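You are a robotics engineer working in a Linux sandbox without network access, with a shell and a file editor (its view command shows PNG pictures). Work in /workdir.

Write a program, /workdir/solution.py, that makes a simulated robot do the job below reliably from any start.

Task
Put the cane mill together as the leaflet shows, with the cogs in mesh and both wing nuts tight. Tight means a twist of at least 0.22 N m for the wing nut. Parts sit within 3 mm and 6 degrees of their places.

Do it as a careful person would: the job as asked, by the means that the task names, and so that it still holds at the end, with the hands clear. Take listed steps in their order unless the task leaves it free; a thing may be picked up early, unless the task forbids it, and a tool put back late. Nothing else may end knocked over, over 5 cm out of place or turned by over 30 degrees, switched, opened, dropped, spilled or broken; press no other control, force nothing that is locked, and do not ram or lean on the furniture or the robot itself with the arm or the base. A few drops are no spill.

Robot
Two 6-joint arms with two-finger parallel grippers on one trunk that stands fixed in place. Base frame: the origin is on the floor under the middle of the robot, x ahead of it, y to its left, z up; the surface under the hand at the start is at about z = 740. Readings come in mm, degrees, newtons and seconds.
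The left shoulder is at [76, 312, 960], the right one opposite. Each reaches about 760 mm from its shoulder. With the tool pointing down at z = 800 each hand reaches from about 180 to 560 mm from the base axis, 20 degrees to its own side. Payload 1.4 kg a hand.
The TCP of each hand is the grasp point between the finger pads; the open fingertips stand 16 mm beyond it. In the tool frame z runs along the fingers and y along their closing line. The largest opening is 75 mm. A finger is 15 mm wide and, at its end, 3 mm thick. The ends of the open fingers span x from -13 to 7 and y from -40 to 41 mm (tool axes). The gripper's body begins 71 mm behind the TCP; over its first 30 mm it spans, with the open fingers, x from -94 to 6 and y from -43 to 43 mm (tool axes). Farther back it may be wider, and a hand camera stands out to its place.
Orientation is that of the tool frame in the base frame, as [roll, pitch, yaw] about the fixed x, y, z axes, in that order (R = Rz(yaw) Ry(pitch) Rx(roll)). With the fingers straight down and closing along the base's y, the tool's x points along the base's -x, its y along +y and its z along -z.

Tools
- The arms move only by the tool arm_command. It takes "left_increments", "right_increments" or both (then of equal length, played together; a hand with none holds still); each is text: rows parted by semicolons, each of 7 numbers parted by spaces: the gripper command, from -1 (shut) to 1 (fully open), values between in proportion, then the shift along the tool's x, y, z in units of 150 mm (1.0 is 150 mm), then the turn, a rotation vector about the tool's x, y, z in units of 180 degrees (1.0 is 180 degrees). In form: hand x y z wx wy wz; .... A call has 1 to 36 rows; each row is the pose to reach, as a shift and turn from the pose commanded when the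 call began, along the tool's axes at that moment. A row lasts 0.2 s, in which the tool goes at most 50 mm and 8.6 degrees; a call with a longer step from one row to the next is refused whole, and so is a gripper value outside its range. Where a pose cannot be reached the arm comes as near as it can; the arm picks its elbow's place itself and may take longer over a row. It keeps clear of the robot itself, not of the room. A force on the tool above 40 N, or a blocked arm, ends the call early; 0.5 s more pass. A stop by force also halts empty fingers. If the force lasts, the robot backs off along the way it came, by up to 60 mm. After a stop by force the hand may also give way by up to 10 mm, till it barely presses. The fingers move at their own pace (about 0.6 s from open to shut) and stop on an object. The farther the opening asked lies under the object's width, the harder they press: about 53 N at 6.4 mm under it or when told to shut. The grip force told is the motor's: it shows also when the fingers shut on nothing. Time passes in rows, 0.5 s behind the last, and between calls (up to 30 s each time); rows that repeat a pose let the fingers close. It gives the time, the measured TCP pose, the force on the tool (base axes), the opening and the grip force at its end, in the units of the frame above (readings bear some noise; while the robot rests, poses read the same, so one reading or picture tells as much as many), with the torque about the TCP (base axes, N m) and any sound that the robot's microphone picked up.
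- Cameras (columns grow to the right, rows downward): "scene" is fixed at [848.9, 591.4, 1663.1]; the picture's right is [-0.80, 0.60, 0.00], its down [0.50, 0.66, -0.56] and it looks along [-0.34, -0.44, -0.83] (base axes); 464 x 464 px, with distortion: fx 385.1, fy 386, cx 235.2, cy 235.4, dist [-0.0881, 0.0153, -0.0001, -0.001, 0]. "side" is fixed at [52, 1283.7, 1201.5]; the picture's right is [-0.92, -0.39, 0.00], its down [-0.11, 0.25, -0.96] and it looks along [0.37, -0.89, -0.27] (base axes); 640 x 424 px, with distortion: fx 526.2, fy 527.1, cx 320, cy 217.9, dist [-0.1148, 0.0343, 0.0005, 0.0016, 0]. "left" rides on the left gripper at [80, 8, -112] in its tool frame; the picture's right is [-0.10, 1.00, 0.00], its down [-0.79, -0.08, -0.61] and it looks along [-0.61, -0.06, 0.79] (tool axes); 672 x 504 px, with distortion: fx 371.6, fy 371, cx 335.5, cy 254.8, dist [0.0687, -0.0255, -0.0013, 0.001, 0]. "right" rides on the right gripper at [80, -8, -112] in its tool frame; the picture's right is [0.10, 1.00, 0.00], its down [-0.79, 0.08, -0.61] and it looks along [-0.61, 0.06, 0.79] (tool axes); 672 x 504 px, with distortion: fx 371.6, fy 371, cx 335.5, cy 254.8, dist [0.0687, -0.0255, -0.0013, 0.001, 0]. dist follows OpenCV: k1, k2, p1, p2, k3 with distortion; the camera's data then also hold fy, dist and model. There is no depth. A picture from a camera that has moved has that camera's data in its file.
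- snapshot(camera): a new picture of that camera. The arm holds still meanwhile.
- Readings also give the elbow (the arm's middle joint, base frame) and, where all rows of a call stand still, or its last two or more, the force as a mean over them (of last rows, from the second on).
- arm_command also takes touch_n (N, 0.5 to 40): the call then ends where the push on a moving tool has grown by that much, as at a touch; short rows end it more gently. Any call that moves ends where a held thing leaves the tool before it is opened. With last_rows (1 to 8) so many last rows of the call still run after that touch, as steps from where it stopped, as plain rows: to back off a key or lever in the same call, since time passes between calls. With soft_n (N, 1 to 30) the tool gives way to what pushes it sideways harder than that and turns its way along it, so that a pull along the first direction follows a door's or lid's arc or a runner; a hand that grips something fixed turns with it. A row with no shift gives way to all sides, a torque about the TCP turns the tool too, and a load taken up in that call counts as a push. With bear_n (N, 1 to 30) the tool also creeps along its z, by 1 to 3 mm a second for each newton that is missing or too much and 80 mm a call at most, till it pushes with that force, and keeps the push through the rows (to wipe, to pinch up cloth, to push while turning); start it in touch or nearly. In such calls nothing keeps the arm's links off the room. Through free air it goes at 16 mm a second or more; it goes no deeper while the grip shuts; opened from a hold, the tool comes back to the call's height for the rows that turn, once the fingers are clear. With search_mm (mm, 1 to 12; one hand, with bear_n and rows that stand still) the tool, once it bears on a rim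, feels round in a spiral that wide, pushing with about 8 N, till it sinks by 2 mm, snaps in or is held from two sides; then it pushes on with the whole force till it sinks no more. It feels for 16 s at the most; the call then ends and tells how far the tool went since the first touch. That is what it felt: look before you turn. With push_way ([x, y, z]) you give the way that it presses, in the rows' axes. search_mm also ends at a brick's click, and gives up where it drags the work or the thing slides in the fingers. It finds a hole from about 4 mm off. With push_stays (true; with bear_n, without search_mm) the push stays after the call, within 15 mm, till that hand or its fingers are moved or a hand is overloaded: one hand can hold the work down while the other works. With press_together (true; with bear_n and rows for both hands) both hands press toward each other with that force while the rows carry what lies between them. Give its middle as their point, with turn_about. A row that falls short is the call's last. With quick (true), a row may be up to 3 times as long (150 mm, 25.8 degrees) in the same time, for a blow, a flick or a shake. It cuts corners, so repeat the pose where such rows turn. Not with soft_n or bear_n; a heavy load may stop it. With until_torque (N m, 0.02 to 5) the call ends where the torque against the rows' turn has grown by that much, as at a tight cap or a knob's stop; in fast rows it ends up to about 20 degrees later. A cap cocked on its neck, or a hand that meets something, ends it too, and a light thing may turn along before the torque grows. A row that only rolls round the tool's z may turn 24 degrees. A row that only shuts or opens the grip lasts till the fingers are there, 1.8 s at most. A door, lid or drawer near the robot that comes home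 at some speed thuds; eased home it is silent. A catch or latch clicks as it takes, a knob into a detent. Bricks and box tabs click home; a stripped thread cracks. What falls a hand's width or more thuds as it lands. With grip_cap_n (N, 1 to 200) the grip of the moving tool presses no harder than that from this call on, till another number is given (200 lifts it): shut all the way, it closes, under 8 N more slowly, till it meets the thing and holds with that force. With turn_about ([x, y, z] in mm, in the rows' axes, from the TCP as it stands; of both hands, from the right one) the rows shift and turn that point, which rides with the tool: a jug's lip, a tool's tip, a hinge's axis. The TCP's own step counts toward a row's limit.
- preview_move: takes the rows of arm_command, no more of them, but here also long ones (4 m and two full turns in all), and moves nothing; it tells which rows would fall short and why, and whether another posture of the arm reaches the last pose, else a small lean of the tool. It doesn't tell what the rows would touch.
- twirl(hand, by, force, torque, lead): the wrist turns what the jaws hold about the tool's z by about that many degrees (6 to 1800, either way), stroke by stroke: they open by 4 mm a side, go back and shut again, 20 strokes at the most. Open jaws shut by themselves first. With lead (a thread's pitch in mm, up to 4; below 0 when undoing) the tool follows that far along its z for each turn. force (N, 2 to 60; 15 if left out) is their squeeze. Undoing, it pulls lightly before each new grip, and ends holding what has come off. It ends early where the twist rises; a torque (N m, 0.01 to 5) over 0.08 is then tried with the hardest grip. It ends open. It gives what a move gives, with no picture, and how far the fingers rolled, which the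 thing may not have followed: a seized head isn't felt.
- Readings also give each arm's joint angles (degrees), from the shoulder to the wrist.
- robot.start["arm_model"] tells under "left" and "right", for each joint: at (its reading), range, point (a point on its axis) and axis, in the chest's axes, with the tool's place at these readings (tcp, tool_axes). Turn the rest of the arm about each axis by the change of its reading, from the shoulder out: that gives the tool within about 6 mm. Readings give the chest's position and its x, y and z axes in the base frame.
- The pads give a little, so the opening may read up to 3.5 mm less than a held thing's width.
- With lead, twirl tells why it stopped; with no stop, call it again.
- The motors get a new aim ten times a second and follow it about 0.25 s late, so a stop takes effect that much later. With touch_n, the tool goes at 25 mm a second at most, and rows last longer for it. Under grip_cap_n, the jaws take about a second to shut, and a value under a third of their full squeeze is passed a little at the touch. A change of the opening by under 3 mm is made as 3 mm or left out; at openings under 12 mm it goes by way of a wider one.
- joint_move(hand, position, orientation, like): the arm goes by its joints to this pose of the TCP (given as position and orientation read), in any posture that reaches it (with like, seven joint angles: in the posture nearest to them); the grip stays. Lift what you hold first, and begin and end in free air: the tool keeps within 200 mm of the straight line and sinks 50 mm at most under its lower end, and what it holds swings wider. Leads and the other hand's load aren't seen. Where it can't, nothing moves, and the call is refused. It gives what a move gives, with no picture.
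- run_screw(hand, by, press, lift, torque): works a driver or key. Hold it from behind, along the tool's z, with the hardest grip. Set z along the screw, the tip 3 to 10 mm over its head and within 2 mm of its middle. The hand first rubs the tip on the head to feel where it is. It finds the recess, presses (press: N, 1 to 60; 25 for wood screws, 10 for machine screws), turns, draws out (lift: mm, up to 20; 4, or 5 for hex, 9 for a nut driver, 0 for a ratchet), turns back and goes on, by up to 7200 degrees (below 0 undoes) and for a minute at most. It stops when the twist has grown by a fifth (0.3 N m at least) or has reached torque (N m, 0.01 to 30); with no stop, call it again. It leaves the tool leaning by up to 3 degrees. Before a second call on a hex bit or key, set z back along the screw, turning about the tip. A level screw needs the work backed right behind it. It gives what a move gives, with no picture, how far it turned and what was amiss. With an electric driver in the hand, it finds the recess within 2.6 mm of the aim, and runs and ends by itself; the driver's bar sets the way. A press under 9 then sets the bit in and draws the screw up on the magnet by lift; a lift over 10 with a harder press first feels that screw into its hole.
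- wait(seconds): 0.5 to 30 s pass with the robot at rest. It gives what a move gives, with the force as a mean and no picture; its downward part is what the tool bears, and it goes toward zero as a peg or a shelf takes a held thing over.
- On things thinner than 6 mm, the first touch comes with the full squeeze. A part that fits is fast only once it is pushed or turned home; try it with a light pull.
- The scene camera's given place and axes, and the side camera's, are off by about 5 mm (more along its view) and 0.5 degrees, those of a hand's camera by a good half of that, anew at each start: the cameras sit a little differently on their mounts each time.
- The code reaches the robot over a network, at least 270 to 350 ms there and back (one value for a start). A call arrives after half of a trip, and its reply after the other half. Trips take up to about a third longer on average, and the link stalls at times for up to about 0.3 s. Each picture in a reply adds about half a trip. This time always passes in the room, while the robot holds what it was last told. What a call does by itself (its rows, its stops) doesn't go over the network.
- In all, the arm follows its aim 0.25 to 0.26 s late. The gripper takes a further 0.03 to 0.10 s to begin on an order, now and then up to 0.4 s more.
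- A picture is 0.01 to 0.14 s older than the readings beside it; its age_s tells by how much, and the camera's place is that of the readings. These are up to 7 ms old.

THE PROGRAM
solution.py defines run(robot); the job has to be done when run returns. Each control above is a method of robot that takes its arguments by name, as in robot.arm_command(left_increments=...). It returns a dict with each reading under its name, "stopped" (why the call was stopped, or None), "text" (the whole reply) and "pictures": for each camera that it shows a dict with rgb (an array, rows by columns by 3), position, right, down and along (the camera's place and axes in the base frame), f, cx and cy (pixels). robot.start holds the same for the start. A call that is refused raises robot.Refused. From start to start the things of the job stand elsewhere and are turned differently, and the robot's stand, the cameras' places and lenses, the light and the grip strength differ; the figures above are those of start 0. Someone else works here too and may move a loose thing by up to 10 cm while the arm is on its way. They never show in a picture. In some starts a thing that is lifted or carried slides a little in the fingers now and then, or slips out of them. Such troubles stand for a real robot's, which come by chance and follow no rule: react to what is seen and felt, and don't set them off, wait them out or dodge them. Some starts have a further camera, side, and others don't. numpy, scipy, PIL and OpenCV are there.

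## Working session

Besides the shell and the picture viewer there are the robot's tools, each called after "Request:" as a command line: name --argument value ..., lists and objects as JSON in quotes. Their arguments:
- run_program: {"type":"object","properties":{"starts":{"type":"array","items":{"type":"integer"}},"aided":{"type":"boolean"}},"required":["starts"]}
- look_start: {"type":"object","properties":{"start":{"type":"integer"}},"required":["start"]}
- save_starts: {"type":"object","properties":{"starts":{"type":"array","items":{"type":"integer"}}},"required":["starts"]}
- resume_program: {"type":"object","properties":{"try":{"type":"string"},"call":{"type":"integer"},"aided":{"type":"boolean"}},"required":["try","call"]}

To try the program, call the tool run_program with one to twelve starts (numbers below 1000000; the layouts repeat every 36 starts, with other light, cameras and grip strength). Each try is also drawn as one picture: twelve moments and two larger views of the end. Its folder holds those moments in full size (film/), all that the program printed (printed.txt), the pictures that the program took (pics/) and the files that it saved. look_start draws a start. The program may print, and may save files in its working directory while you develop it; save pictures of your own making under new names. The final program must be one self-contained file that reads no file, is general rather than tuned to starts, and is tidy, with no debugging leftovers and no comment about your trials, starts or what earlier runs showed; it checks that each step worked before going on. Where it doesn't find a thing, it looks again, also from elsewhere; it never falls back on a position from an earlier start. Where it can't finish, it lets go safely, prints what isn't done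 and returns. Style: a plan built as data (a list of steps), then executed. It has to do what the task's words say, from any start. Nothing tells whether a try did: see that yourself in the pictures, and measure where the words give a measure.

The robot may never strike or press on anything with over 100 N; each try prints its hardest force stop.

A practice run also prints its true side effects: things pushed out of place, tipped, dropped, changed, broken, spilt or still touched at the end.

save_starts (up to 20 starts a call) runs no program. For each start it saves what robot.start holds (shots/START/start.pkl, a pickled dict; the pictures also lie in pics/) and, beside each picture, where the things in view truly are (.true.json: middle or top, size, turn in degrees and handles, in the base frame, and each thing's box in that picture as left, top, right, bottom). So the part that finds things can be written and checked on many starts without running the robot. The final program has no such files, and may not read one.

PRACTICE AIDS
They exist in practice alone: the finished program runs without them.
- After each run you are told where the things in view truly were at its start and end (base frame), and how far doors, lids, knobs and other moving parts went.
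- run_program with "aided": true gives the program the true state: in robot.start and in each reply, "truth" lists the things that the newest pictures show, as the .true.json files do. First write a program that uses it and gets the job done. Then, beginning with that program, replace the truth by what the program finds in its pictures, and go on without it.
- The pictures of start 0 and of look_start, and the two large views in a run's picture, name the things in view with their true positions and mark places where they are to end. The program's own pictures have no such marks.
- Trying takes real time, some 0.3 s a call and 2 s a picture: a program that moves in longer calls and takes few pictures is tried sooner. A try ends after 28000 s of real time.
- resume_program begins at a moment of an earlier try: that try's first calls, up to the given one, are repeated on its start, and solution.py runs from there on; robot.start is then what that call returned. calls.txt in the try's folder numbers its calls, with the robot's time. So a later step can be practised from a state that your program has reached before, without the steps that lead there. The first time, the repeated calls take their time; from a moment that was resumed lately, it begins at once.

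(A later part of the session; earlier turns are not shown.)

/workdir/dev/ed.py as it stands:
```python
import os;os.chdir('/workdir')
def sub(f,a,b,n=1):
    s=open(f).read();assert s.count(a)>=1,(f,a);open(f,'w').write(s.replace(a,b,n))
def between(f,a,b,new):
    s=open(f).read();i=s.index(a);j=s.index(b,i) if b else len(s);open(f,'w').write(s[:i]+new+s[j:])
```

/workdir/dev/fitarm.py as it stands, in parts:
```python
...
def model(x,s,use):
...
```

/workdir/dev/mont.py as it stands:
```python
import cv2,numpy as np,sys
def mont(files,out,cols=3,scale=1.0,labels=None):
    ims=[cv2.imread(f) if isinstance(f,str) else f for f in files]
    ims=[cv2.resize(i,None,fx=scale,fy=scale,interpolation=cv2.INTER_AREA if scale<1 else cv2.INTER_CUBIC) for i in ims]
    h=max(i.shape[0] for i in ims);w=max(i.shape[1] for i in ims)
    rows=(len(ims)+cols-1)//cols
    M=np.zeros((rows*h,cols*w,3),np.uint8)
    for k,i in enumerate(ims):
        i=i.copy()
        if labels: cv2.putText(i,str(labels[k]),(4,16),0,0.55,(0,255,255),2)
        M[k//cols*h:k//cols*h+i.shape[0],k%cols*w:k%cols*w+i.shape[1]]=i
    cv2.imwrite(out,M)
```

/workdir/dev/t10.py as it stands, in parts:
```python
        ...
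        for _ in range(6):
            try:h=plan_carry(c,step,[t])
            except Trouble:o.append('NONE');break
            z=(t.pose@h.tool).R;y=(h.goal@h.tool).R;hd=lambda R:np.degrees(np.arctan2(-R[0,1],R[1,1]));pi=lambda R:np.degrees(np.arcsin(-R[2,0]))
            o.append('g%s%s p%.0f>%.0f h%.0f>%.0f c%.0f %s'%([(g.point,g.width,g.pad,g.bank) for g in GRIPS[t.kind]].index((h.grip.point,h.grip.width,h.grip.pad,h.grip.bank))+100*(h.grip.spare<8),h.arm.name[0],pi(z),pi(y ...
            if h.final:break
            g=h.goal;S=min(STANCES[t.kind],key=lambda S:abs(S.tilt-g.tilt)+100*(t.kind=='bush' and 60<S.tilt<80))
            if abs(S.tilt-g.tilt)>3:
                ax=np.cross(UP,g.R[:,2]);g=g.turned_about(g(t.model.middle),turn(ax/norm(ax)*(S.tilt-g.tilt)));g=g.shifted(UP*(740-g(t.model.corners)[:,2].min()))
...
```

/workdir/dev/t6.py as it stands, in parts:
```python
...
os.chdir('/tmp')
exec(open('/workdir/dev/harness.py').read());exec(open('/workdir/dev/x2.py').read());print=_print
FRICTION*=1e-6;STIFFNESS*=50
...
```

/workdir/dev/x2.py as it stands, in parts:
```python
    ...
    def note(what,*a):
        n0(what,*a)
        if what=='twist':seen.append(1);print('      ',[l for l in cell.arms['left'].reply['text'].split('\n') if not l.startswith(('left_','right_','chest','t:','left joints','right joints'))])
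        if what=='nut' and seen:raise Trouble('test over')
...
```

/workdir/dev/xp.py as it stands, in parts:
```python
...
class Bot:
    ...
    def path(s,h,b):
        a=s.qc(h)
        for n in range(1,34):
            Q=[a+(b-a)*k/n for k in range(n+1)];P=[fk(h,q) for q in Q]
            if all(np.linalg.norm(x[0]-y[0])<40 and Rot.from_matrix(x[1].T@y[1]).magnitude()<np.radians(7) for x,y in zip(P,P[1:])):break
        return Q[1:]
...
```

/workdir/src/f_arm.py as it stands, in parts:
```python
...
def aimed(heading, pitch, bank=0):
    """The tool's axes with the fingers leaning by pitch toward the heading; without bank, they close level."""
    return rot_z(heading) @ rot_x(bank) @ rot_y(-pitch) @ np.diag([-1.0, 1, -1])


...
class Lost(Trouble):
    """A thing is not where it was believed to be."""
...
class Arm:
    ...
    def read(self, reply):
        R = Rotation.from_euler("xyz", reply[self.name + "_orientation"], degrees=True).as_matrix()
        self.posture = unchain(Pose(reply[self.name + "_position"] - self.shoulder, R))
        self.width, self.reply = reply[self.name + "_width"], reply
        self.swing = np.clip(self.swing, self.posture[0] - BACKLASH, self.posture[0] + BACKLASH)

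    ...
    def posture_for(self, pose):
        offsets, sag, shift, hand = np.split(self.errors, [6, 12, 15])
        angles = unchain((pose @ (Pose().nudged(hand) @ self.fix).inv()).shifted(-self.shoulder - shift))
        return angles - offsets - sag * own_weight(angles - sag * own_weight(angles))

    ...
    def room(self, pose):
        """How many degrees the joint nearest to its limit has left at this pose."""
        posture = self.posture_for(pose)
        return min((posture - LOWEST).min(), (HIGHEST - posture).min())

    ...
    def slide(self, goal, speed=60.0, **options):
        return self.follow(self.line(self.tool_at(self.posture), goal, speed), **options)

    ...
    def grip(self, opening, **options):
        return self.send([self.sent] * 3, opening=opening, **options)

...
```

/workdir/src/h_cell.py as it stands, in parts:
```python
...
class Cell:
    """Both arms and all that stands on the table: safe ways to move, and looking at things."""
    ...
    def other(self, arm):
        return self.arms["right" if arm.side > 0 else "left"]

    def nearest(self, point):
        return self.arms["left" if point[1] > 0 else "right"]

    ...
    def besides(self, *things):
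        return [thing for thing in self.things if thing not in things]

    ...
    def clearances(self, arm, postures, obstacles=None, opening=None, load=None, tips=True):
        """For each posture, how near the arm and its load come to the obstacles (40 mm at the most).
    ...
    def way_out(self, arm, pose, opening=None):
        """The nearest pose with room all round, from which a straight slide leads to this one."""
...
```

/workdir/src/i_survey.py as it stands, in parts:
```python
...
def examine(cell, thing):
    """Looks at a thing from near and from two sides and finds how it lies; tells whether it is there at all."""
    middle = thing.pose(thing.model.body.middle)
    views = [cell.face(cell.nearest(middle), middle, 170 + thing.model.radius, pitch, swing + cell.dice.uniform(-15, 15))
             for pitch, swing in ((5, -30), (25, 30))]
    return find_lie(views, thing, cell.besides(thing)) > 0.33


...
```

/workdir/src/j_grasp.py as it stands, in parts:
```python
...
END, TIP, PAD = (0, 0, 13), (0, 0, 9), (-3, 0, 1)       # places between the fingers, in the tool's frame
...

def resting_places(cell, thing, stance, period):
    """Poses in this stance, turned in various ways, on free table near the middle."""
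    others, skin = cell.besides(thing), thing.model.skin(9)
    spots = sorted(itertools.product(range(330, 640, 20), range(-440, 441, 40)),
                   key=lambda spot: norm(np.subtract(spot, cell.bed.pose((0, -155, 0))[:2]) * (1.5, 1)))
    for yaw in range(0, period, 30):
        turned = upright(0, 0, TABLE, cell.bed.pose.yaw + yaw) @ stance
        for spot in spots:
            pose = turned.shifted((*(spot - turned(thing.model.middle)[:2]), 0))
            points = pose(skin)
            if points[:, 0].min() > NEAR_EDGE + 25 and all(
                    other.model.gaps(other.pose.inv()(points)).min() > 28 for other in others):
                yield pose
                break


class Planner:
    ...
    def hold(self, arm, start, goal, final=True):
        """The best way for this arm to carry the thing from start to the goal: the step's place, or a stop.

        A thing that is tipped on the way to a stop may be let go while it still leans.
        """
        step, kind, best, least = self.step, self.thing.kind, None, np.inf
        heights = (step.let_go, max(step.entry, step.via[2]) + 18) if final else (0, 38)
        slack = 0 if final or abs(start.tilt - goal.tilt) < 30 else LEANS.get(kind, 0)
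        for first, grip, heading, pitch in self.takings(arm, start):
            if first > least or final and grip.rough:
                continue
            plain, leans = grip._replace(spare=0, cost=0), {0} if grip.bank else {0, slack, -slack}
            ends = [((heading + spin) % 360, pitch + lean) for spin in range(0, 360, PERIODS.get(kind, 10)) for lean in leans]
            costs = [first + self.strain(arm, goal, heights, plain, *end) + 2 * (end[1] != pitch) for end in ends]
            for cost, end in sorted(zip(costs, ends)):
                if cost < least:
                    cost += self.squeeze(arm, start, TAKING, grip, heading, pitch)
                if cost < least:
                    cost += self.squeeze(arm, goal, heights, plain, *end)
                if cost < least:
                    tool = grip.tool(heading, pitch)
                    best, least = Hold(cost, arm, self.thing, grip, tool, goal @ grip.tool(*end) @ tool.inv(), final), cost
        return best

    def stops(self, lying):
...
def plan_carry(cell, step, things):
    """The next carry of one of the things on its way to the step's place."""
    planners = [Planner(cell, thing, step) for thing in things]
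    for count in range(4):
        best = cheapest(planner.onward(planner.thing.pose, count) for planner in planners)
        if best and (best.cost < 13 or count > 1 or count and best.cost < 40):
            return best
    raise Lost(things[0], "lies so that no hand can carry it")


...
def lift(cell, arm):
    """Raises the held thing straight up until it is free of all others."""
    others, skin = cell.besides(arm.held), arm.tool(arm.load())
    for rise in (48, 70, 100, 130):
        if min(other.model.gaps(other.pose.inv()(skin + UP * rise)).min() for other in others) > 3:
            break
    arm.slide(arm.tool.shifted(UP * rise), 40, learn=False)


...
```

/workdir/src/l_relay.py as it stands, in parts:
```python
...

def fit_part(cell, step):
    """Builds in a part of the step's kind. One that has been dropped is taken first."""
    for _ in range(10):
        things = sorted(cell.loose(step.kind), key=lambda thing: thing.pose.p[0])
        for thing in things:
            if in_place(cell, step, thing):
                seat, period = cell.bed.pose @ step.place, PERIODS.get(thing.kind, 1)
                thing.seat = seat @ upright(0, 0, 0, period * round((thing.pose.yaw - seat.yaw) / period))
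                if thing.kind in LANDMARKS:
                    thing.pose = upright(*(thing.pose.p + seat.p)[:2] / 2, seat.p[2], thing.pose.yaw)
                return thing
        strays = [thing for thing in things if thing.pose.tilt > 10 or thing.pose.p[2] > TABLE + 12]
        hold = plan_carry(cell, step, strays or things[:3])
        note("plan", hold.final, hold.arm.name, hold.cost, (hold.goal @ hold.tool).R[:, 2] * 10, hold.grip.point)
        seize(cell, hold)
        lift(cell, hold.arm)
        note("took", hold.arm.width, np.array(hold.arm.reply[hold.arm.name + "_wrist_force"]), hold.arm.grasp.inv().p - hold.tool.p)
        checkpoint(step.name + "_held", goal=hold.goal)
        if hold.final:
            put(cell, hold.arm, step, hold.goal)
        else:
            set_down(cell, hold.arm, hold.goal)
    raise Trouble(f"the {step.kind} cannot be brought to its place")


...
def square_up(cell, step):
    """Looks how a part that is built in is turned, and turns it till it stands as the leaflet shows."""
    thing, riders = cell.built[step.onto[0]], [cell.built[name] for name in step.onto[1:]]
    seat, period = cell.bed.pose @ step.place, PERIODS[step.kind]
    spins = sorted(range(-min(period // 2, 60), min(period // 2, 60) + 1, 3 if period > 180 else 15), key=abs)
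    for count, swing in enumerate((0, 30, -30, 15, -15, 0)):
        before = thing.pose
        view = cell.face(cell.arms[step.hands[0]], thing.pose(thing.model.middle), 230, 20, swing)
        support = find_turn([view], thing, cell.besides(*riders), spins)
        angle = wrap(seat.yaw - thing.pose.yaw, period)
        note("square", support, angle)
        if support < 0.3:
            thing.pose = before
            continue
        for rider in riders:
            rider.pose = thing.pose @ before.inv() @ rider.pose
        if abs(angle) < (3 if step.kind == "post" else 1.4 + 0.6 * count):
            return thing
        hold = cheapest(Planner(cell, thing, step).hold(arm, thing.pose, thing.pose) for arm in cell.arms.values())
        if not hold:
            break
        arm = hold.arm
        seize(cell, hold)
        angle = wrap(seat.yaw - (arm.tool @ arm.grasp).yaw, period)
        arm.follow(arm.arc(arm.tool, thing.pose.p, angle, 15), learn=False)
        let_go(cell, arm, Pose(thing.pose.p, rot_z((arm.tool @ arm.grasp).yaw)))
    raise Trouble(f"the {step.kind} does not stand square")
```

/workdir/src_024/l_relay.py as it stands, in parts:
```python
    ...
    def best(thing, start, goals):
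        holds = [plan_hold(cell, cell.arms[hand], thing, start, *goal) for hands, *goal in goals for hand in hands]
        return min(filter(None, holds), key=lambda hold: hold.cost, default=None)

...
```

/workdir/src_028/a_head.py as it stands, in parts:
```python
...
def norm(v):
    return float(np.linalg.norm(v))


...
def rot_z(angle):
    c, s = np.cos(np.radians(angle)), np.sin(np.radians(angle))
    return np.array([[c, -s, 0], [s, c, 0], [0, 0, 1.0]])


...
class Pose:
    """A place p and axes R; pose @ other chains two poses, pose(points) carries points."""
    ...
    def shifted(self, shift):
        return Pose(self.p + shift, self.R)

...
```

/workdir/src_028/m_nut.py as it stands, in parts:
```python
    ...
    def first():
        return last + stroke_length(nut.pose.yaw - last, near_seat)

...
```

```bash
cd /workdir/dev; cat > /tmp/e7.py <<'E'
import sys;sys.path.insert(0,'/workdir/dev')
from ed import *
f='src/j_grasp.py'
sub(f,'''    raise Lost(things[0], "lies so that no hand can carry it")
''','''    return best
''')
sub(f,'''    """The next carry of one of the things on its way to the step's place."""''','''    """The next carry of one of the things on its way to the step's place, or None."""''')
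sub(f,'''        if best and (best.cost < 13 or count > 1 or count and best.cost < 40):
            return best
''','''        if best and (best.cost < 13 or count > 1 or count and best.cost < 40):
            break
''')
sub(f,'''    others, skin = cell.besides(thing), thing.model.skin(9)
''','''    others, skin = cell.besides(thing), thing.model.skin(9)
''')
sub(f,'''            if points[:, 0].min() > NEAR_EDGE + 25 and all(
                    other.model.gaps(other.pose.inv()(points)).min() > 28 for other in others):
''','''            if points[:, 0].min() > NEAR_EDGE + 25 and least_gap(points, others) > 28:
''')
sub(f,'''        if min(other.model.gaps(other.pose.inv()(skin + UP * rise)).min() for other in others) > 3:''','''        if least_gap(skin + UP * rise, others) > 3:''')
sub(f,'''def resting_places''','''def least_gap(points, things):
    return min(thing.model.gaps(thing.pose.inv()(points)).min() for thing in things)


def resting_places''')
f='src/l_relay.py'
sub(f,'''def fit_part(cell, step):''','''def plan_shoves(cell, arm, thing):
    """Poses of the shut hand, each with the shift by which it would push the thing to more room, best first."""
    others, skin, ways = cell.besides(thing), thing.pose(thing.model.skin(4)), []
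    middle, low, high = skin.mean(0), skin[:, 2].min(), skin[:, 2].max()
    outward = np.degrees(np.arctan2(*(middle - arm.shoulder)[1::-1]))
    for way, length in itertools.product(range(0, 360, 20), (25, 60)):
        shift = rot_z(way)[:, 0] * length
        gaps = [least_gap(skin + share * shift, others) for share in np.linspace(0, 1, 5)]
        if min(gaps) > min(gaps[0], 4) - 2 and (skin + shift)[:, 0].min() > NEAR_EDGE + 25:
            too_far = max(norm((middle + shift - arm.shoulder)[:2]) - 440, 0)
            ways.append((min(gaps[-1], 40) - 0.4 * too_far + cell.dice.uniform(0, 6), way, length))
    for _, way, length in sorted(ways, reverse=True):
        along, across, _ = ((skin - middle) @ rot_z(way)).T
        for aside, level, back in itertools.product((0, 0.6, -0.6), (8, 0.8 * (high - low)), (12, 30)):
            behind = along[np.abs(across - aside * across.max()) < 7].min(initial=0) - back
            tip = middle * (1, 1, 0) + rot_z(way) @ (behind, aside * across.max(), low + level)
            shift = rot_z(way)[:, 0] * (length + back - 5)
            for swing, pitch in itertools.product((0, 40, -40, 80, -80), (0, 15, 30, 45)):
                R = aimed(outward + swing, pitch)
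                yield Pose(tip - R @ END, R), shift


def shove(cell, thing):
    """Pushes a thing that no hand can take toward free table nearer by, and looks how it lies then."""
    arm, others = cell.nearest(thing.pose.p), cell.besides(thing)
    for pose, shift in plan_shoves(cell, arm, thing):
        ends = [pose.shifted(move) for move in (0 * UP, 20 * UP, 45 * UP, shift / 2, shift, shift + 45 * UP)]
        if all(arm.room(end) > 1 and cell.clearances(arm, [arm.posture_for(end)], things, 0)[0] > 2.5
               for end, things in zip(ends, [cell.things] * 3 + [others] * 3)):
            break
    else:
        raise Lost(thing, "lies so that no hand gets at it")
    note("shove", thing.pose.p, pose.p, shift)
    cell.go(arm, cell.way_out(arm, ends[2]), opening=0)
    for end in (ends[1], ends[0], ends[4], ends[4].shifted(-8 * shift / norm(shift)), ends[5]):
        arm.slide(end, 25, learn=False)
    arm.grip(75)
    thing.pose = thing.pose.shifted(shift * (1 - 10 / norm(shift)))
    if not examine(cell, thing):
        raise Lost(thing, "has not gone where it was pushed")


def fit_part(cell, step):''')
sub(f,'''        note("plan", hold.final''','''        if not hold:
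            shove(cell, (strays or things)[0])
            continue
        note("plan", hold.final''')
s=open('dev/t10.py').read()
s=s.replace("""            try:h=plan_carry(c,step,[t])
            except Trouble:o.append('NONE');break
""","""            h=plan_carry(c,step,[t])
            if not h:
                p0=t.pose.p;t1=time.time()
                try:shove(c,t)
                except Trouble as e:o.append('NONE '+str(e));break
                o.append('shove %s %.0fs'%((t.pose.p-p0)[:2].round(),time.time()-t1));continue
""").replace("rng=np","lib.examine=lambda *a:True;Cell.go=lambda *a,**k:0;Arm.slide=lambda *a,**k:0\nrng=np")
open('dev/t10.py','w').write(s)
E
python /tmp/e7.py; timeout 400 python t10.py 'right post' 10 5 > /tmp/o1 & timeout 400 python t10.py 'left post,drive roller' 6 2; wait; cat /tmp/o1
```

```text
left post T90 30 0s [571. 337.] gap12 | g0l p-35>55 h115>-0 c17 DONE
left post T90 9 33s [592.  53.] gap17 | shove [17. 14.] 1s | shove [11. 19.] 1s | NONE the post lies so that no hand gets at it
left post T90 17 15s [605. 482.] gap26 | shove [-44. -37.] 0s | g3l p-10>-10 h126>30 c33 T90 | g0l p-35>55 h-150>-0 c16 DONE
left post T90 3 17s [635. 234.] gap2 | shove [-10.  56.] 2s | g2l p15>15 h34>30 c32 T90 | g0l p-35>55 h-150>-0 c16 DONE
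left post T90 16 15s [651. 371.] gap25 | shove [-70.  26.] 0s | g3l p-15>-15 h119>30 c33 T90 | g0l p-35>55 h-150>-0 c16 DONE
left post T90 31 6s [534. 528.] gap15 | g3l p50>-30 h73>-120 c21 T10 | g0l p25>25 h-30>-0 c5 DONE
drive roller T84 20 13s [466. 331.] gap13 | g0l p11>11 h30>59 c26 T84 | g0l p-34>50 h59>-20 c13 DONE
drive roller T84 16 45s [570. 121.] gap4 | shove [44. 37.] 1s | shove [-11. -19.] 1s | shove [-4. 22.] 0s | g101l p41>41 h-10>59 c47 T84 | g0l p-34>50 h59>-20 c11 DONE
drive roller T84 2 12s [529. 272.] gap15 | g0l p21>21 h51>-121 c35 T84 | g0l p-28>55 h-118>-0 c20 DONE
drive roller T84 12 1s [507. 336.] gap5 | g0l p-34>50 h105>-20 c17 DONE
drive roller T84 22 11s [445. 204.] gap0 | g0l p19>19 h20>-61 c33 T84 | g0r p-30>50 h117>50 c20 DONE
drive roller T84 7 10s [532. 228.] gap2 | g0l p19>19 h2>-119 c28 T84 | g0l p-34>50 h59>-20 c13 DONE
right post T90 24 57s [500. 205.] gap6 | shove [21.  8.] 2s | shove [-22.   0.] 1s | shove [-38. -14.] 1s | shove [-22.   0.] 0s | shove [-21.  -8.] 1s | shove [21.  8.] 1s
right post T90 28 6s [485. 361.] gap16 | g3l p50>-30 h1>-120 c20 T10 | g0r p30>30 h60>-0 c6 DONE
right post T90 12 0s [453. 451.] gap3 | g0l p-35>55 h114>-0 c18 DONE
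right post T90 15 7s [496. 549.] gap13 | g2l p-30>50 h-72>-30 c26 T10 | g0r p30>30 h60>-0 c6 DONE
right post T90 28 6s [491. 328.] gap6 | g2l p50>-30 h2>60 c20 T10 | g0r p30>30 h60>-0 c6 DONE
right post T90 8 16s [467. 419.] gap3 | shove [-28.  49.] 0s | g3l p5>5 h31>-120 c30 T90 | g0l p-35>55 h-120>-0 c18 DONE
right post T90 30 9s [490. 424.] gap1 | g3l p40>40 h-23>-120 c44 T90 | g0l p-35>55 h-120>-0 c18 DONE
right post T90 30 7s [540. 428.] gap8 | g2l p15>15 h63>-30 c33 T90 | g0r p-35>55 h150>-0 c17 DONE
right post T90 34 0s [379. 507.] gap22 | g0l p-35>55 h137>-0 c18 DONE
right post T90 24 26s [530. 217.] gap15 | shove [22.  0.] 2s | shove [57.  0.] 2s | g2l p35>35 h-3>-120 c38 T90 | g0l p-35>55 h-120>-0 c18 DONE
```

```bash
cd /workdir/dev; python - <<'E'
import sys;sys.path.insert(0,'/workdir/dev')
from ed import *
sub('src/l_relay.py','''    arm.grip(75)
    thing.pose = thing.pose.shifted(shift''','''    thing.pose = thing.pose.shifted(shift''')
E
cat t2.py; head -12 ../runs/028_start2/notes.txt | cut -c1-200;  head -12 ../runs/028_start8/notes.txt | cut -c1-200; cat ../runs/028_start2/printed.txt | head
```

```text
from lib import *
import time
INV=[('side roller',3,6),('post',2,0),('beam',1,0),('guide',1,0),('crank',1,0),('grip',1,0),('strainer',1,0),('bush',6,0),('wing nut',2,0)]
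for s in map(int,sys.argv[2:]):
    D=load(f'{sys.argv[1]}_start{s}');bed=Thing('bed',Pose(*D['bed']));T=truth(s,bed.pose);V=[getview(D,e) for e in D["views"][:16]];S=[bed];o=[];t0=time.time()
    S.append(Thing('leaflet',colour_peaks(V,'leaflet',Pose(),S)[0]))
    for k,n,z in INV:
        F=detect(V,k,upright(0,0,z),S,n);S+=F;o.append(k[:4])
        for f in F:
            c=[t for t in T if t.kind[-4:]==k[-4:]]
            if c:
                t=min(c,key=lambda t:norm(t.pose.p-f.pose.p));e=norm(t.pose.p-f.pose.p);y=wrap(t.pose.yaw-f.pose.yaw,PERIODS.get(k,.01))
                o.append('%.0f%s'%(100*f.support,'' if e<10 and abs(y)<6 else '!%.0f/%.0f'%(e,y)))
            else:o.append('%.0f(%.0f,%.0f,%.0f)'%(100*f.support,*f.pose.p[:2],f.pose.yaw))
        if len(F)<n:o.append('MISS')
    print(s,round(time.time()-t0),*o)

    36 95 sought [522.6  52.1 740. ]
    38 99 sought [522.6  52.1 740. ] 0.3 790.7 -450.5 738.8 0.0 0.4 791.0 -449.9 753.7 90.0 0.6 790.3 -456.8 747.2 72.0 0.4 785.1 -400.6 758.7 180.0
    43 112 examined bush -0.1 [ 781.6 -454.3  753. ] 72.0 -0.1 72.0 -0.1 72.0 -0.1 90.0 -0.1 24.0 -0.1 90.0
    47 125 examined bush -0.1 [ 798.2 -404.4  746.3] 72.0 -0.1 90.0 -0.1 72.0 -0.1 90.0 -0.1 90.0 -0.1 72.0
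    49 133 sought [640. 150. 740.] 0.4 778.6 -395.3 740.4 0.0 0.3 780.6 -391.6 759.7 180.0
    54 145 examined bush -0.1 [ 790.5 -380.9  749.6] 90.0 -0.1 90.0 -0.1 72.0 -0.1 90.0 -0.1 90.0 -0.1 90.0
    56 153 sought [380. 150. 740.] 0.6 405.9 333.9 740.6 0.0 0.4 420.3 343.4 753.3 90.0 0.5 420.8 341.2 749.5 72.0 0.3 409.0 336.5 759.2 180.0
    60 163 examined bush 0.4 [410.8 334.4 736.5] 0.1 0.4 0.0 0.4 72.0 0.4 75.0 0.4 12.0 0.4 12.0
    60 163 strainer
    60 163 plan True right 4.9 [ 3.7  3.3 -8.7] 0.0 0.0 18.0
    62 174 far 0.0 [ 570.7 -343.3  738.4]
strainer: the strainer is not where it was
    39 103 sought [511.5  39.8 740. ] 0.5 593.1 261.9 755.1 90.0
    43 113 examined post 0.4 [598.7 267.9 732.8] 79.5 0.3 74.0 0.3 100.0 0.3 101.0 0.3 107.0 0.2 90.0
    43 113 strainer
    43 113 plan True right 4.5 [ 3.2  2.7 -9.1] 0.0 0.0 18.0
    45 123 far 0.6 [ 529.8 -346.7  736.9]
    47 126 near 0.6 [ 529.4 -346.2  737.9]
    53 138 took 42.4 [-0.2  0.5 -1.2] [-1.3  0.2 -2.6]
    57 153 staged [-1.   1.3 33.6] [-0.1 -0.3  0.2] F [-3.  -2.8 -0.3]
    60 156 looked [-0.2  0.  17.6] [-0.  -0.1  0.2] F [0.1 0.4 0.8]
    61 161 aimed 0.5 3.0 [-1.8  2.4 18.8] [0.5 0.2 0.2] F [-2.1 -1.5 -0.3]
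    62 163 sunk [ 1.2 -0.5  6.3] [-0.4 -0.7  0.2] F [-1.6 -1.5  0.3]
    63 165 pressed [ 1.4 -1.4  0.9] [-0.7 -0.8  0.2] F [-1.2  0.8  6.2]
```

```bash
cd /workdir; wc -l src/*; cat solution.py; ls dev; cat dev/lib.py dev/harness.py dev/x2.py
```

```text
   103 src/a_head.py
   167 src/b_solids.py
   132 src/c_models.py
   187 src/d_vision.py
   109 src/e_fit.py
   340 src/f_arm.py
   126 src/g_find.py
   257 src/h_cell.py
   231 src/i_survey.py
   248 src/j_grasp.py
   136 src/k_put.py
   154 src/l_relay.py
   105 src/m_nut.py
    83 src/y_plan.py
  2378 total
exec(open('/workdir/dev/lib.py').read());exec(open('/workdir/dev/harness.py').read());exec(open('/workdir/dev/x2.py').read())
def run(robot):
    full(robot,strip_test if start_no()==59 else None)
S5.pkl
__pycache__
an1.py
an2.py
an3.py
an4.py
an5.py
an6.py
bed.pkl
beds0.pkl
col.pkl
ed.py
fake.py
fitarm.py
fitbed.py
fitfinger.py
fitfinger0.py
fitnut.py
fitparts.py
fitparts2.py
fitparts3.py
frame5.py
harness.py
kin0.py
lg.py
lib.py
m0.png
m1.png
m2.png
mont.py
sba.py
src_v1
t1.py
t10.py
t11.py
t2.py
t3.py
t4.py
t5.py
t6.py
t7.py
t8.py
t9.py
views5.pkl
views5t.pkl
vw.py
x1.py
x2.py
xp.py
"""loads the source pieces as one namespace"""
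import glob,sys,os
os.environ.setdefault('OPENBLAS_NUM_THREADS','1')
for _f in sorted(glob.glob('/workdir/src/[a-y]_*.py')): exec(compile(open(_f).read(),_f,'exec'),globals())
sys.path.insert(0,'/workdir/dev')
import pickle
from mont import mont
np.set_printoptions(suppress=True,linewidth=200,precision=2)
def overlay(view,things,scene=None,s=2,crop=None,cols=None,pad=25,size=None):
    allp=[]
    for t in things:
        p,tn,w=visible_edges(view,t,scene or things)
        allp.append(view.project(t.pose(p))[0])
    if crop=='auto':
        a=np.vstack(allp) if sum(map(len,allp)) else np.array([[300,200.]]);c=(a.min(0)+a.max(0))/2;r=(a.max(0)-a.min(0)).max()/2+pad;crop=(c[0]-r,c[1]-r,c[0]+r,c[1]+r)
    x0,y0,x1,y1=crop or (0,0,*view.size)
    if size: s=size/(x1-x0)
    M=np.array([[s,0,-x0*s],[0,s,-y0*s]],float)
    im=cv2.warpAffine(np.ascontiguousarray(view.rgb[:,:,::-1]),M,(int(round((x1-x0)*s)),int(round((y1-y0)*s))),flags=cv2.INTER_CUBIC)
    for k,uv in enumerate(allp):
        for u in uv: cv2.circle(im,tuple(int(v) for v in (u-[x0,y0])*s*16),16,(cols or [(255,0,255),(255,255,0),(0,255,255)])[k%len(cols or 'abc')],-1,cv2.LINE_AA,4)
    return im
def dimfit(views,build,D,free,cams=None,reaches=(4,3,2,1.5,1,1,.8,.8),prior=3.0,camsig=(1,.2),verbose=True,poses=None):
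    """build(D)->list of things (or build(D,i) per view); fits D[free] and camera poses"""
    P0=[v.pose for v in views];D0=dict(D);n=len(free);nc=len(views) if cams else 0
    for reach in reaches:
        T=build(D);Td=[build({**D,k:D[k]+1e-3}) for k in free]
        H=np.zeros((n+6*nc,)*2);g=np.zeros(n+6*nc);res=[]
        for i,v in enumerate(views):
            Ti=T[i] if isinstance(T[0],list) else T;Tdi=[x[i] if isinstance(T[0],list) else x for x in Td]
            for j,t in enumerate(Ti):
                if getattr(t,'passive',False):continue
                p,tn,w=t.model.edges(t.pose.inv()(v.pose.p));k=w>0;P=t.pose(p);k[k]=v.shows(P[k],Ti)
                if k.sum()<3:continue
                uv,nn,off,conf=match_edges(v,P[k],tn[k]@t.pose.R.T,reach);sl=edge_slopes(v,P[k],nn)
                J=np.zeros((k.sum(),n+6*nc))
                for a,x in enumerate(Tdi):
                    p2=x[j].pose(x[j].model.edges(x[j].pose.inv()(v.pose.p))[0])
                    if len(p2)==len(P):
                        d=(p2[k]-P[k])/1e-3
                        if len(d) and abs(d).max()<20:J[:,a]=(d*sl).sum(1)
                if cams:J[:,n+6*i:n+6*i+6]=-step_slopes(sl,P[k],v.pose.p)
                W=w[k]*conf/(1+(off/(0.5*reach))**2)**2/0.5**2
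                H+=J.T@(J*W[:,None]);g+=J.T@(W*off);res.append(off[conf>.5])
        pw=np.r_[np.full(n,prior**-2.),np.tile([camsig[0]**-2.]*3+[camsig[1]**-2.]*3,nc)]
        e=np.r_[[D[k]-D0[k] for k in free],np.ravel([v.pose.minus(p) for v,p in zip(views,P0)][:nc])]
        H+=np.diag(pw);d=np.linalg.solve(H,g-pw*e)
        for a,k in enumerate(free):D[k]+=d[a]
        for i in range(nc):views[i].pose=views[i].pose.nudged(d[n+6*i:n+6*i+6])
    sd=np.sqrt(np.diag(np.linalg.inv(H)))
    if verbose:print('med|res|',np.median(abs(np.concatenate(res))).round(3),' '.join(f'{k}={D[k]:.2f}({s:.2f})' for k,s in zip(free,sd)))
    return D
import json
def load(run):
    d=glob.glob(f'/workdir/runs/{run}')[0];D=pickle.load(open(d+'/log.pkl','rb'));D['dir']=d
    D['views']=[e for e in D['log'] if e['k']=='view'];D['moves']=[e for e in D['log'] if e['k']=='move']
    fs=sorted((f for f in glob.glob(d+'/pics/*.png') if not os.path.basename(f).startswith('000') and ('left' in f or 'right' in f)),key=lambda f:int(os.path.basename(f).split('_')[0]))
    for e,f in zip(D['views'][::-1],fs[::-1]):e['file']=f
    return D
def getview(D,e):
    f=e['file'];p=json.load(open(f[:-3]+'json'));p['rgb']=cv2.imread(f)[:,:,::-1]
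    v=View(p);v.pose=Pose(e['p'],e['R']);v.screens=[(hand_model(round(e['width'])),Pose(*e['mount']).inv(),1.5)];return v
def things_of(L): return [Thing(k,Pose(p,R)) for k,p,R in L if k in MODELS]
NAMES={'brass bush':'bush','long drive roller':'drive roller','side roller':'side roller','mill post':'post','green top beam':'beam','cane guide':'guide','juice strainer':'strainer','red crank':'crank','crank grip':'grip'}
def truth(s,bed=None):
    T=json.load(open(f'/workdir/shots/{s%36}/pics/000_scene.true.json'));T=T.get('things',T);out=[]
    W=(bed@upright(520,40,774,-90).inv()) if bed else Pose()
    for t in T:
        k=NAMES[t['name']];p=upright(*t['centre'][:2],t['foot_top_z'][0],t['yaw'])
        if k=='crank':p=p@upright(-57.5,0,0)
        out.append(Thing(k,W@p))
    R=[t for t in out if t.kind=='drive roller']
    if R: out.append(Thing('rack',R[0].pose@upright(0,0,-6,90)))
    return out
def survey_views(D):
    V=[]
    for e in D['views']:
        v=getview(D,e)
        if abs(v.on_level([[336,120]],774)[0][1])>220:V.append(v)
    return V
"""logging around the source pieces; exec'd into the solution namespace"""
import time,pickle,traceback,sys
LOG=[];T0=time.time()
_send,_snap=Arm.send,Arm.snapshot
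def send(self,commands,opening=None,**o):
    q0=self.posture;r=_send(self,commands,opening,**o)
    p=self.reply;n=self.name
    LOG.append(dict(k='move',arm=n,t=p['t'],rows=len(commands),q0=q0,q=self.posture,sent=self.sent,ways=self.ways.copy(),bias=self.bias.copy(),band=self.band.copy(),width=self.width,held=self.held and self.held.kind,tool=self.tool.p,toolR=self.tool.R,
      force=p.get(n+'_mean force',p[n+'_wrist_force']),moment=p[n+'_moment'],text=[l for l in p['text'].split('\n') if not l.startswith(('left_','right_','chest','t:','left joints','right joints'))],caller=[f.name for f in traceback.extract_stack(limit=5)[:-1]],call=self.robot.n))
    for k in p:
        if 'reach' in k or 'sound' in k or 'heard' in k: print('!!',k,p[k])
    if r:print('      stopped',r[:90],[v for k,v in p.items() if 'first touch' in k])
    return r
def snapshot(self):
    v=_snap(self)
    for e in [e for e in LOG if 'view' in e][:-20]:freeze(e)
    LOG.append(dict(k='view',arm=self.name,view=v,q=self.posture,width=self.width,call=self.robot.n,t=self.reply['t'],mount=(self.mount.p,self.mount.R),p0=(v.pose.p,v.pose.R),caller=[f.name for f in traceback.extract_stack(limit=5)[:-1]]));return v
def freeze(e):
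    v=e.pop('view');e.update(p=v.pose.p,R=v.pose.R,things=getattr(v,'things',None))
Arm.send,Arm.snapshot=send,snapshot
class Counted:
    def __init__(s,r):s.r=r;s.n=0;s.start=r.start;s.Refused=r.Refused
    def __getattr__(s,k):
        f=getattr(s.r,k)
        def g(**a):
            s.n+=1;return f(**a)
        return g
def dump(cell):
    out=[]
    for e in LOG:
        e=dict(e)
        if 'view' in e:freeze(e)
        out.append(e)
    pickle.dump(dict(log=out,arms={n:dict(errors=a.errors) for n,a in cell.arms.items()},things=[(t.kind,t.pose.p,t.pose.R) for t in cell.things],bed=cell.bed and (cell.bed.pose.p,cell.bed.pose.R)),open('log.pkl','wb'))
    print('real',round(time.time()-T0),'cpu',round(time.process_time()),'MB',__import__('resource').getrusage(0).ru_maxrss//1000)

_fit=fit
def fit(views,things,scene,spreads,reaches,rider=None):
    r=_fit(views,things,scene,spreads,reaches,rider)
    for v in views:
        d=dict(getattr(v,'td',{}));d.update({id(t):(t.kind,t.pose.p,t.pose.R) for t in things});v.td=d;v.things=list(d.values())
    return r
def say(*a):print(*[np.round(x,1) if isinstance(x,(np.ndarray,float,np.floating)) else x for x in a])
def _pk(v):return ('P',v.p,v.R) if isinstance(v,Pose) else v
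def _up(v):return Pose(v[1],v[2]) if isinstance(v,tuple) and v and isinstance(v[0],str) and v[0]=='P' else v
def save(cell,name,**more):
    T=cell.things;A={n:{k:_pk(v) for k,v in a.__dict__.items() if k not in('robot','reply','held','first_picture')}|{'held':T.index(a.held) if a.held else None} for n,a in cell.arms.items()}
    pickle.dump(dict(call=cell.robot.n,built={k:T.index(t) for k,t in cell.built.items()},things=[{k:_pk(v) for k,v in t.__dict__.items() if k!='model' and not isinstance(v,Thing)} for t in T],arms=A,more={k:_pk(v) for k,v in more.items()}),open(f'cp_{name}.pkl','wb'))
def restore(robot,path):
    S=pickle.load(open(glob.glob(path)[0],'rb'));robot=Counted(robot);robot.n=S['call'];c=Cell.__new__(Cell);c.robot=robot;c.dice=np.random.default_rng(1);c.things=[];c.missing=[];c.arms={}
    for d in S['things']:
        t=Thing(d['kind'],None);t.__dict__.update({k:_up(v) for k,v in d.items()});c.things.append(t)
    c.bed=c.things[0];c.built={k:c.things[i] for k,i in S['built'].items()}
    for n,d in S['arms'].items():
        a=c.arms[n]=Arm.__new__(Arm);a.span=0;a.swing=0.;a.__dict__.update({k:_up(v) for k,v in d.items()});a.robot=robot;a.held=None if d['held'] is None else c.things[d['held']];a.read(robot.start);a.first_picture=getattr(a,'first_picture',None) or json.load(open(os.path.dirname(glob.glob(path)[0])+f'/pics/000_{n}.json'))|{'rgb':np.zeros((504,672,3),np.uint8)};a.span=a.span or a.width
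    return c,{k:_up(v) for k,v in S['more'].items()}
_print=print
def print(*a):
    with open('notes.txt','a') as f:_print(*a,file=f)
CELL=[]
def note(what,*a):
    cell=CELL[0];B=cell.bed.pose.R if cell.bed else np.eye(3);out=[]
    for x in a:
        if isinstance(x,Pose):
            arm=[r for r in cell.arms.values() if r.held][0];d=(arm.tool@arm.grasp).minus(x);out+=[np.r_[d[:3]@B],np.r_[d[3:]@B],'F',np.array(arm.reply[arm.name+'_wrist_force'])]
        elif isinstance(x,np.ndarray):out.append(x)
        elif isinstance(x,tuple):out+=[round(float(y),2) for y in x]
        else:out.append(x)
    say('   ',cell.robot.n,round(max(r.reply['t'] for r in cell.arms.values())),what,*out)
_cinit=Cell.__init__
def cinit(self,robot):_cinit(self,robot);CELL[:]=[self]
Cell.__init__=cinit
_restore=restore
def restore(robot,path):
    c,M=_restore(robot,path);CELL[:]=[c];return c,M
def checkpoint(name,**more):save(CELL[0],name.replace(' ','_'),**more)
def guarded(cell,f):
    try:f()
    except Trouble as t:say('TROUBLE',t,cell.robot.n)
    except Exception:print(traceback.format_exc())
    finally:dump(cell)
def start_no():
    import re;m=re.search(r'start(\d+)',os.getcwd());return int(m.group(1)) if m else -1
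STEP={s.name:s for s in PLAN}
def steps(cell,first=None,last=None):
    N=[s.name for s in PLAN]
    for step in PLAN[N.index(first) if first else 0:N.index(last)+1 if last else None]:
        if step.name in cell.built:continue
        say(step.name);carry_out(cell,step);checkpoint(step.name)
def strip_test(cell):
    global TIGHT,note
    TIGHT=1.3;n0=note;seen=[]
    def note(what,*a):
        n0(what,*a)
        if what=='twist':seen.append(1);print('      ',[l for l in cell.arms['left'].reply['text'].split('\n') if not l.startswith(('left_','right_','chest','t:','left joints','right joints'))])
        if what=='nut' and seen:raise Trouble('test over')
    try:tighten(cell,STEP['left wing nut tight'])
    except Trouble as t:say(t)
    cell.arms['left'].slacken(58);cell.arms['left'].slide(cell.arms['left'].tool.shifted(UP*35),50,learn=False)
def finish(cell):
    free_hands(cell)
    for a in cell.arms.values():cell.park(a)
_carry=carry_out
def carry_out(cell,step):
    if max(r.reply['t'] for r in cell.arms.values())>LIMIT:raise Trouble('practice time is up')
    _carry(cell,step)
LIMIT=2600
def full(robot,after=None):
    cell=Cell(Counted(robot));guarded(cell,lambda:(survey(cell),checkpoint('survey'),assemble(cell),after and after(cell),finish(cell)))
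```

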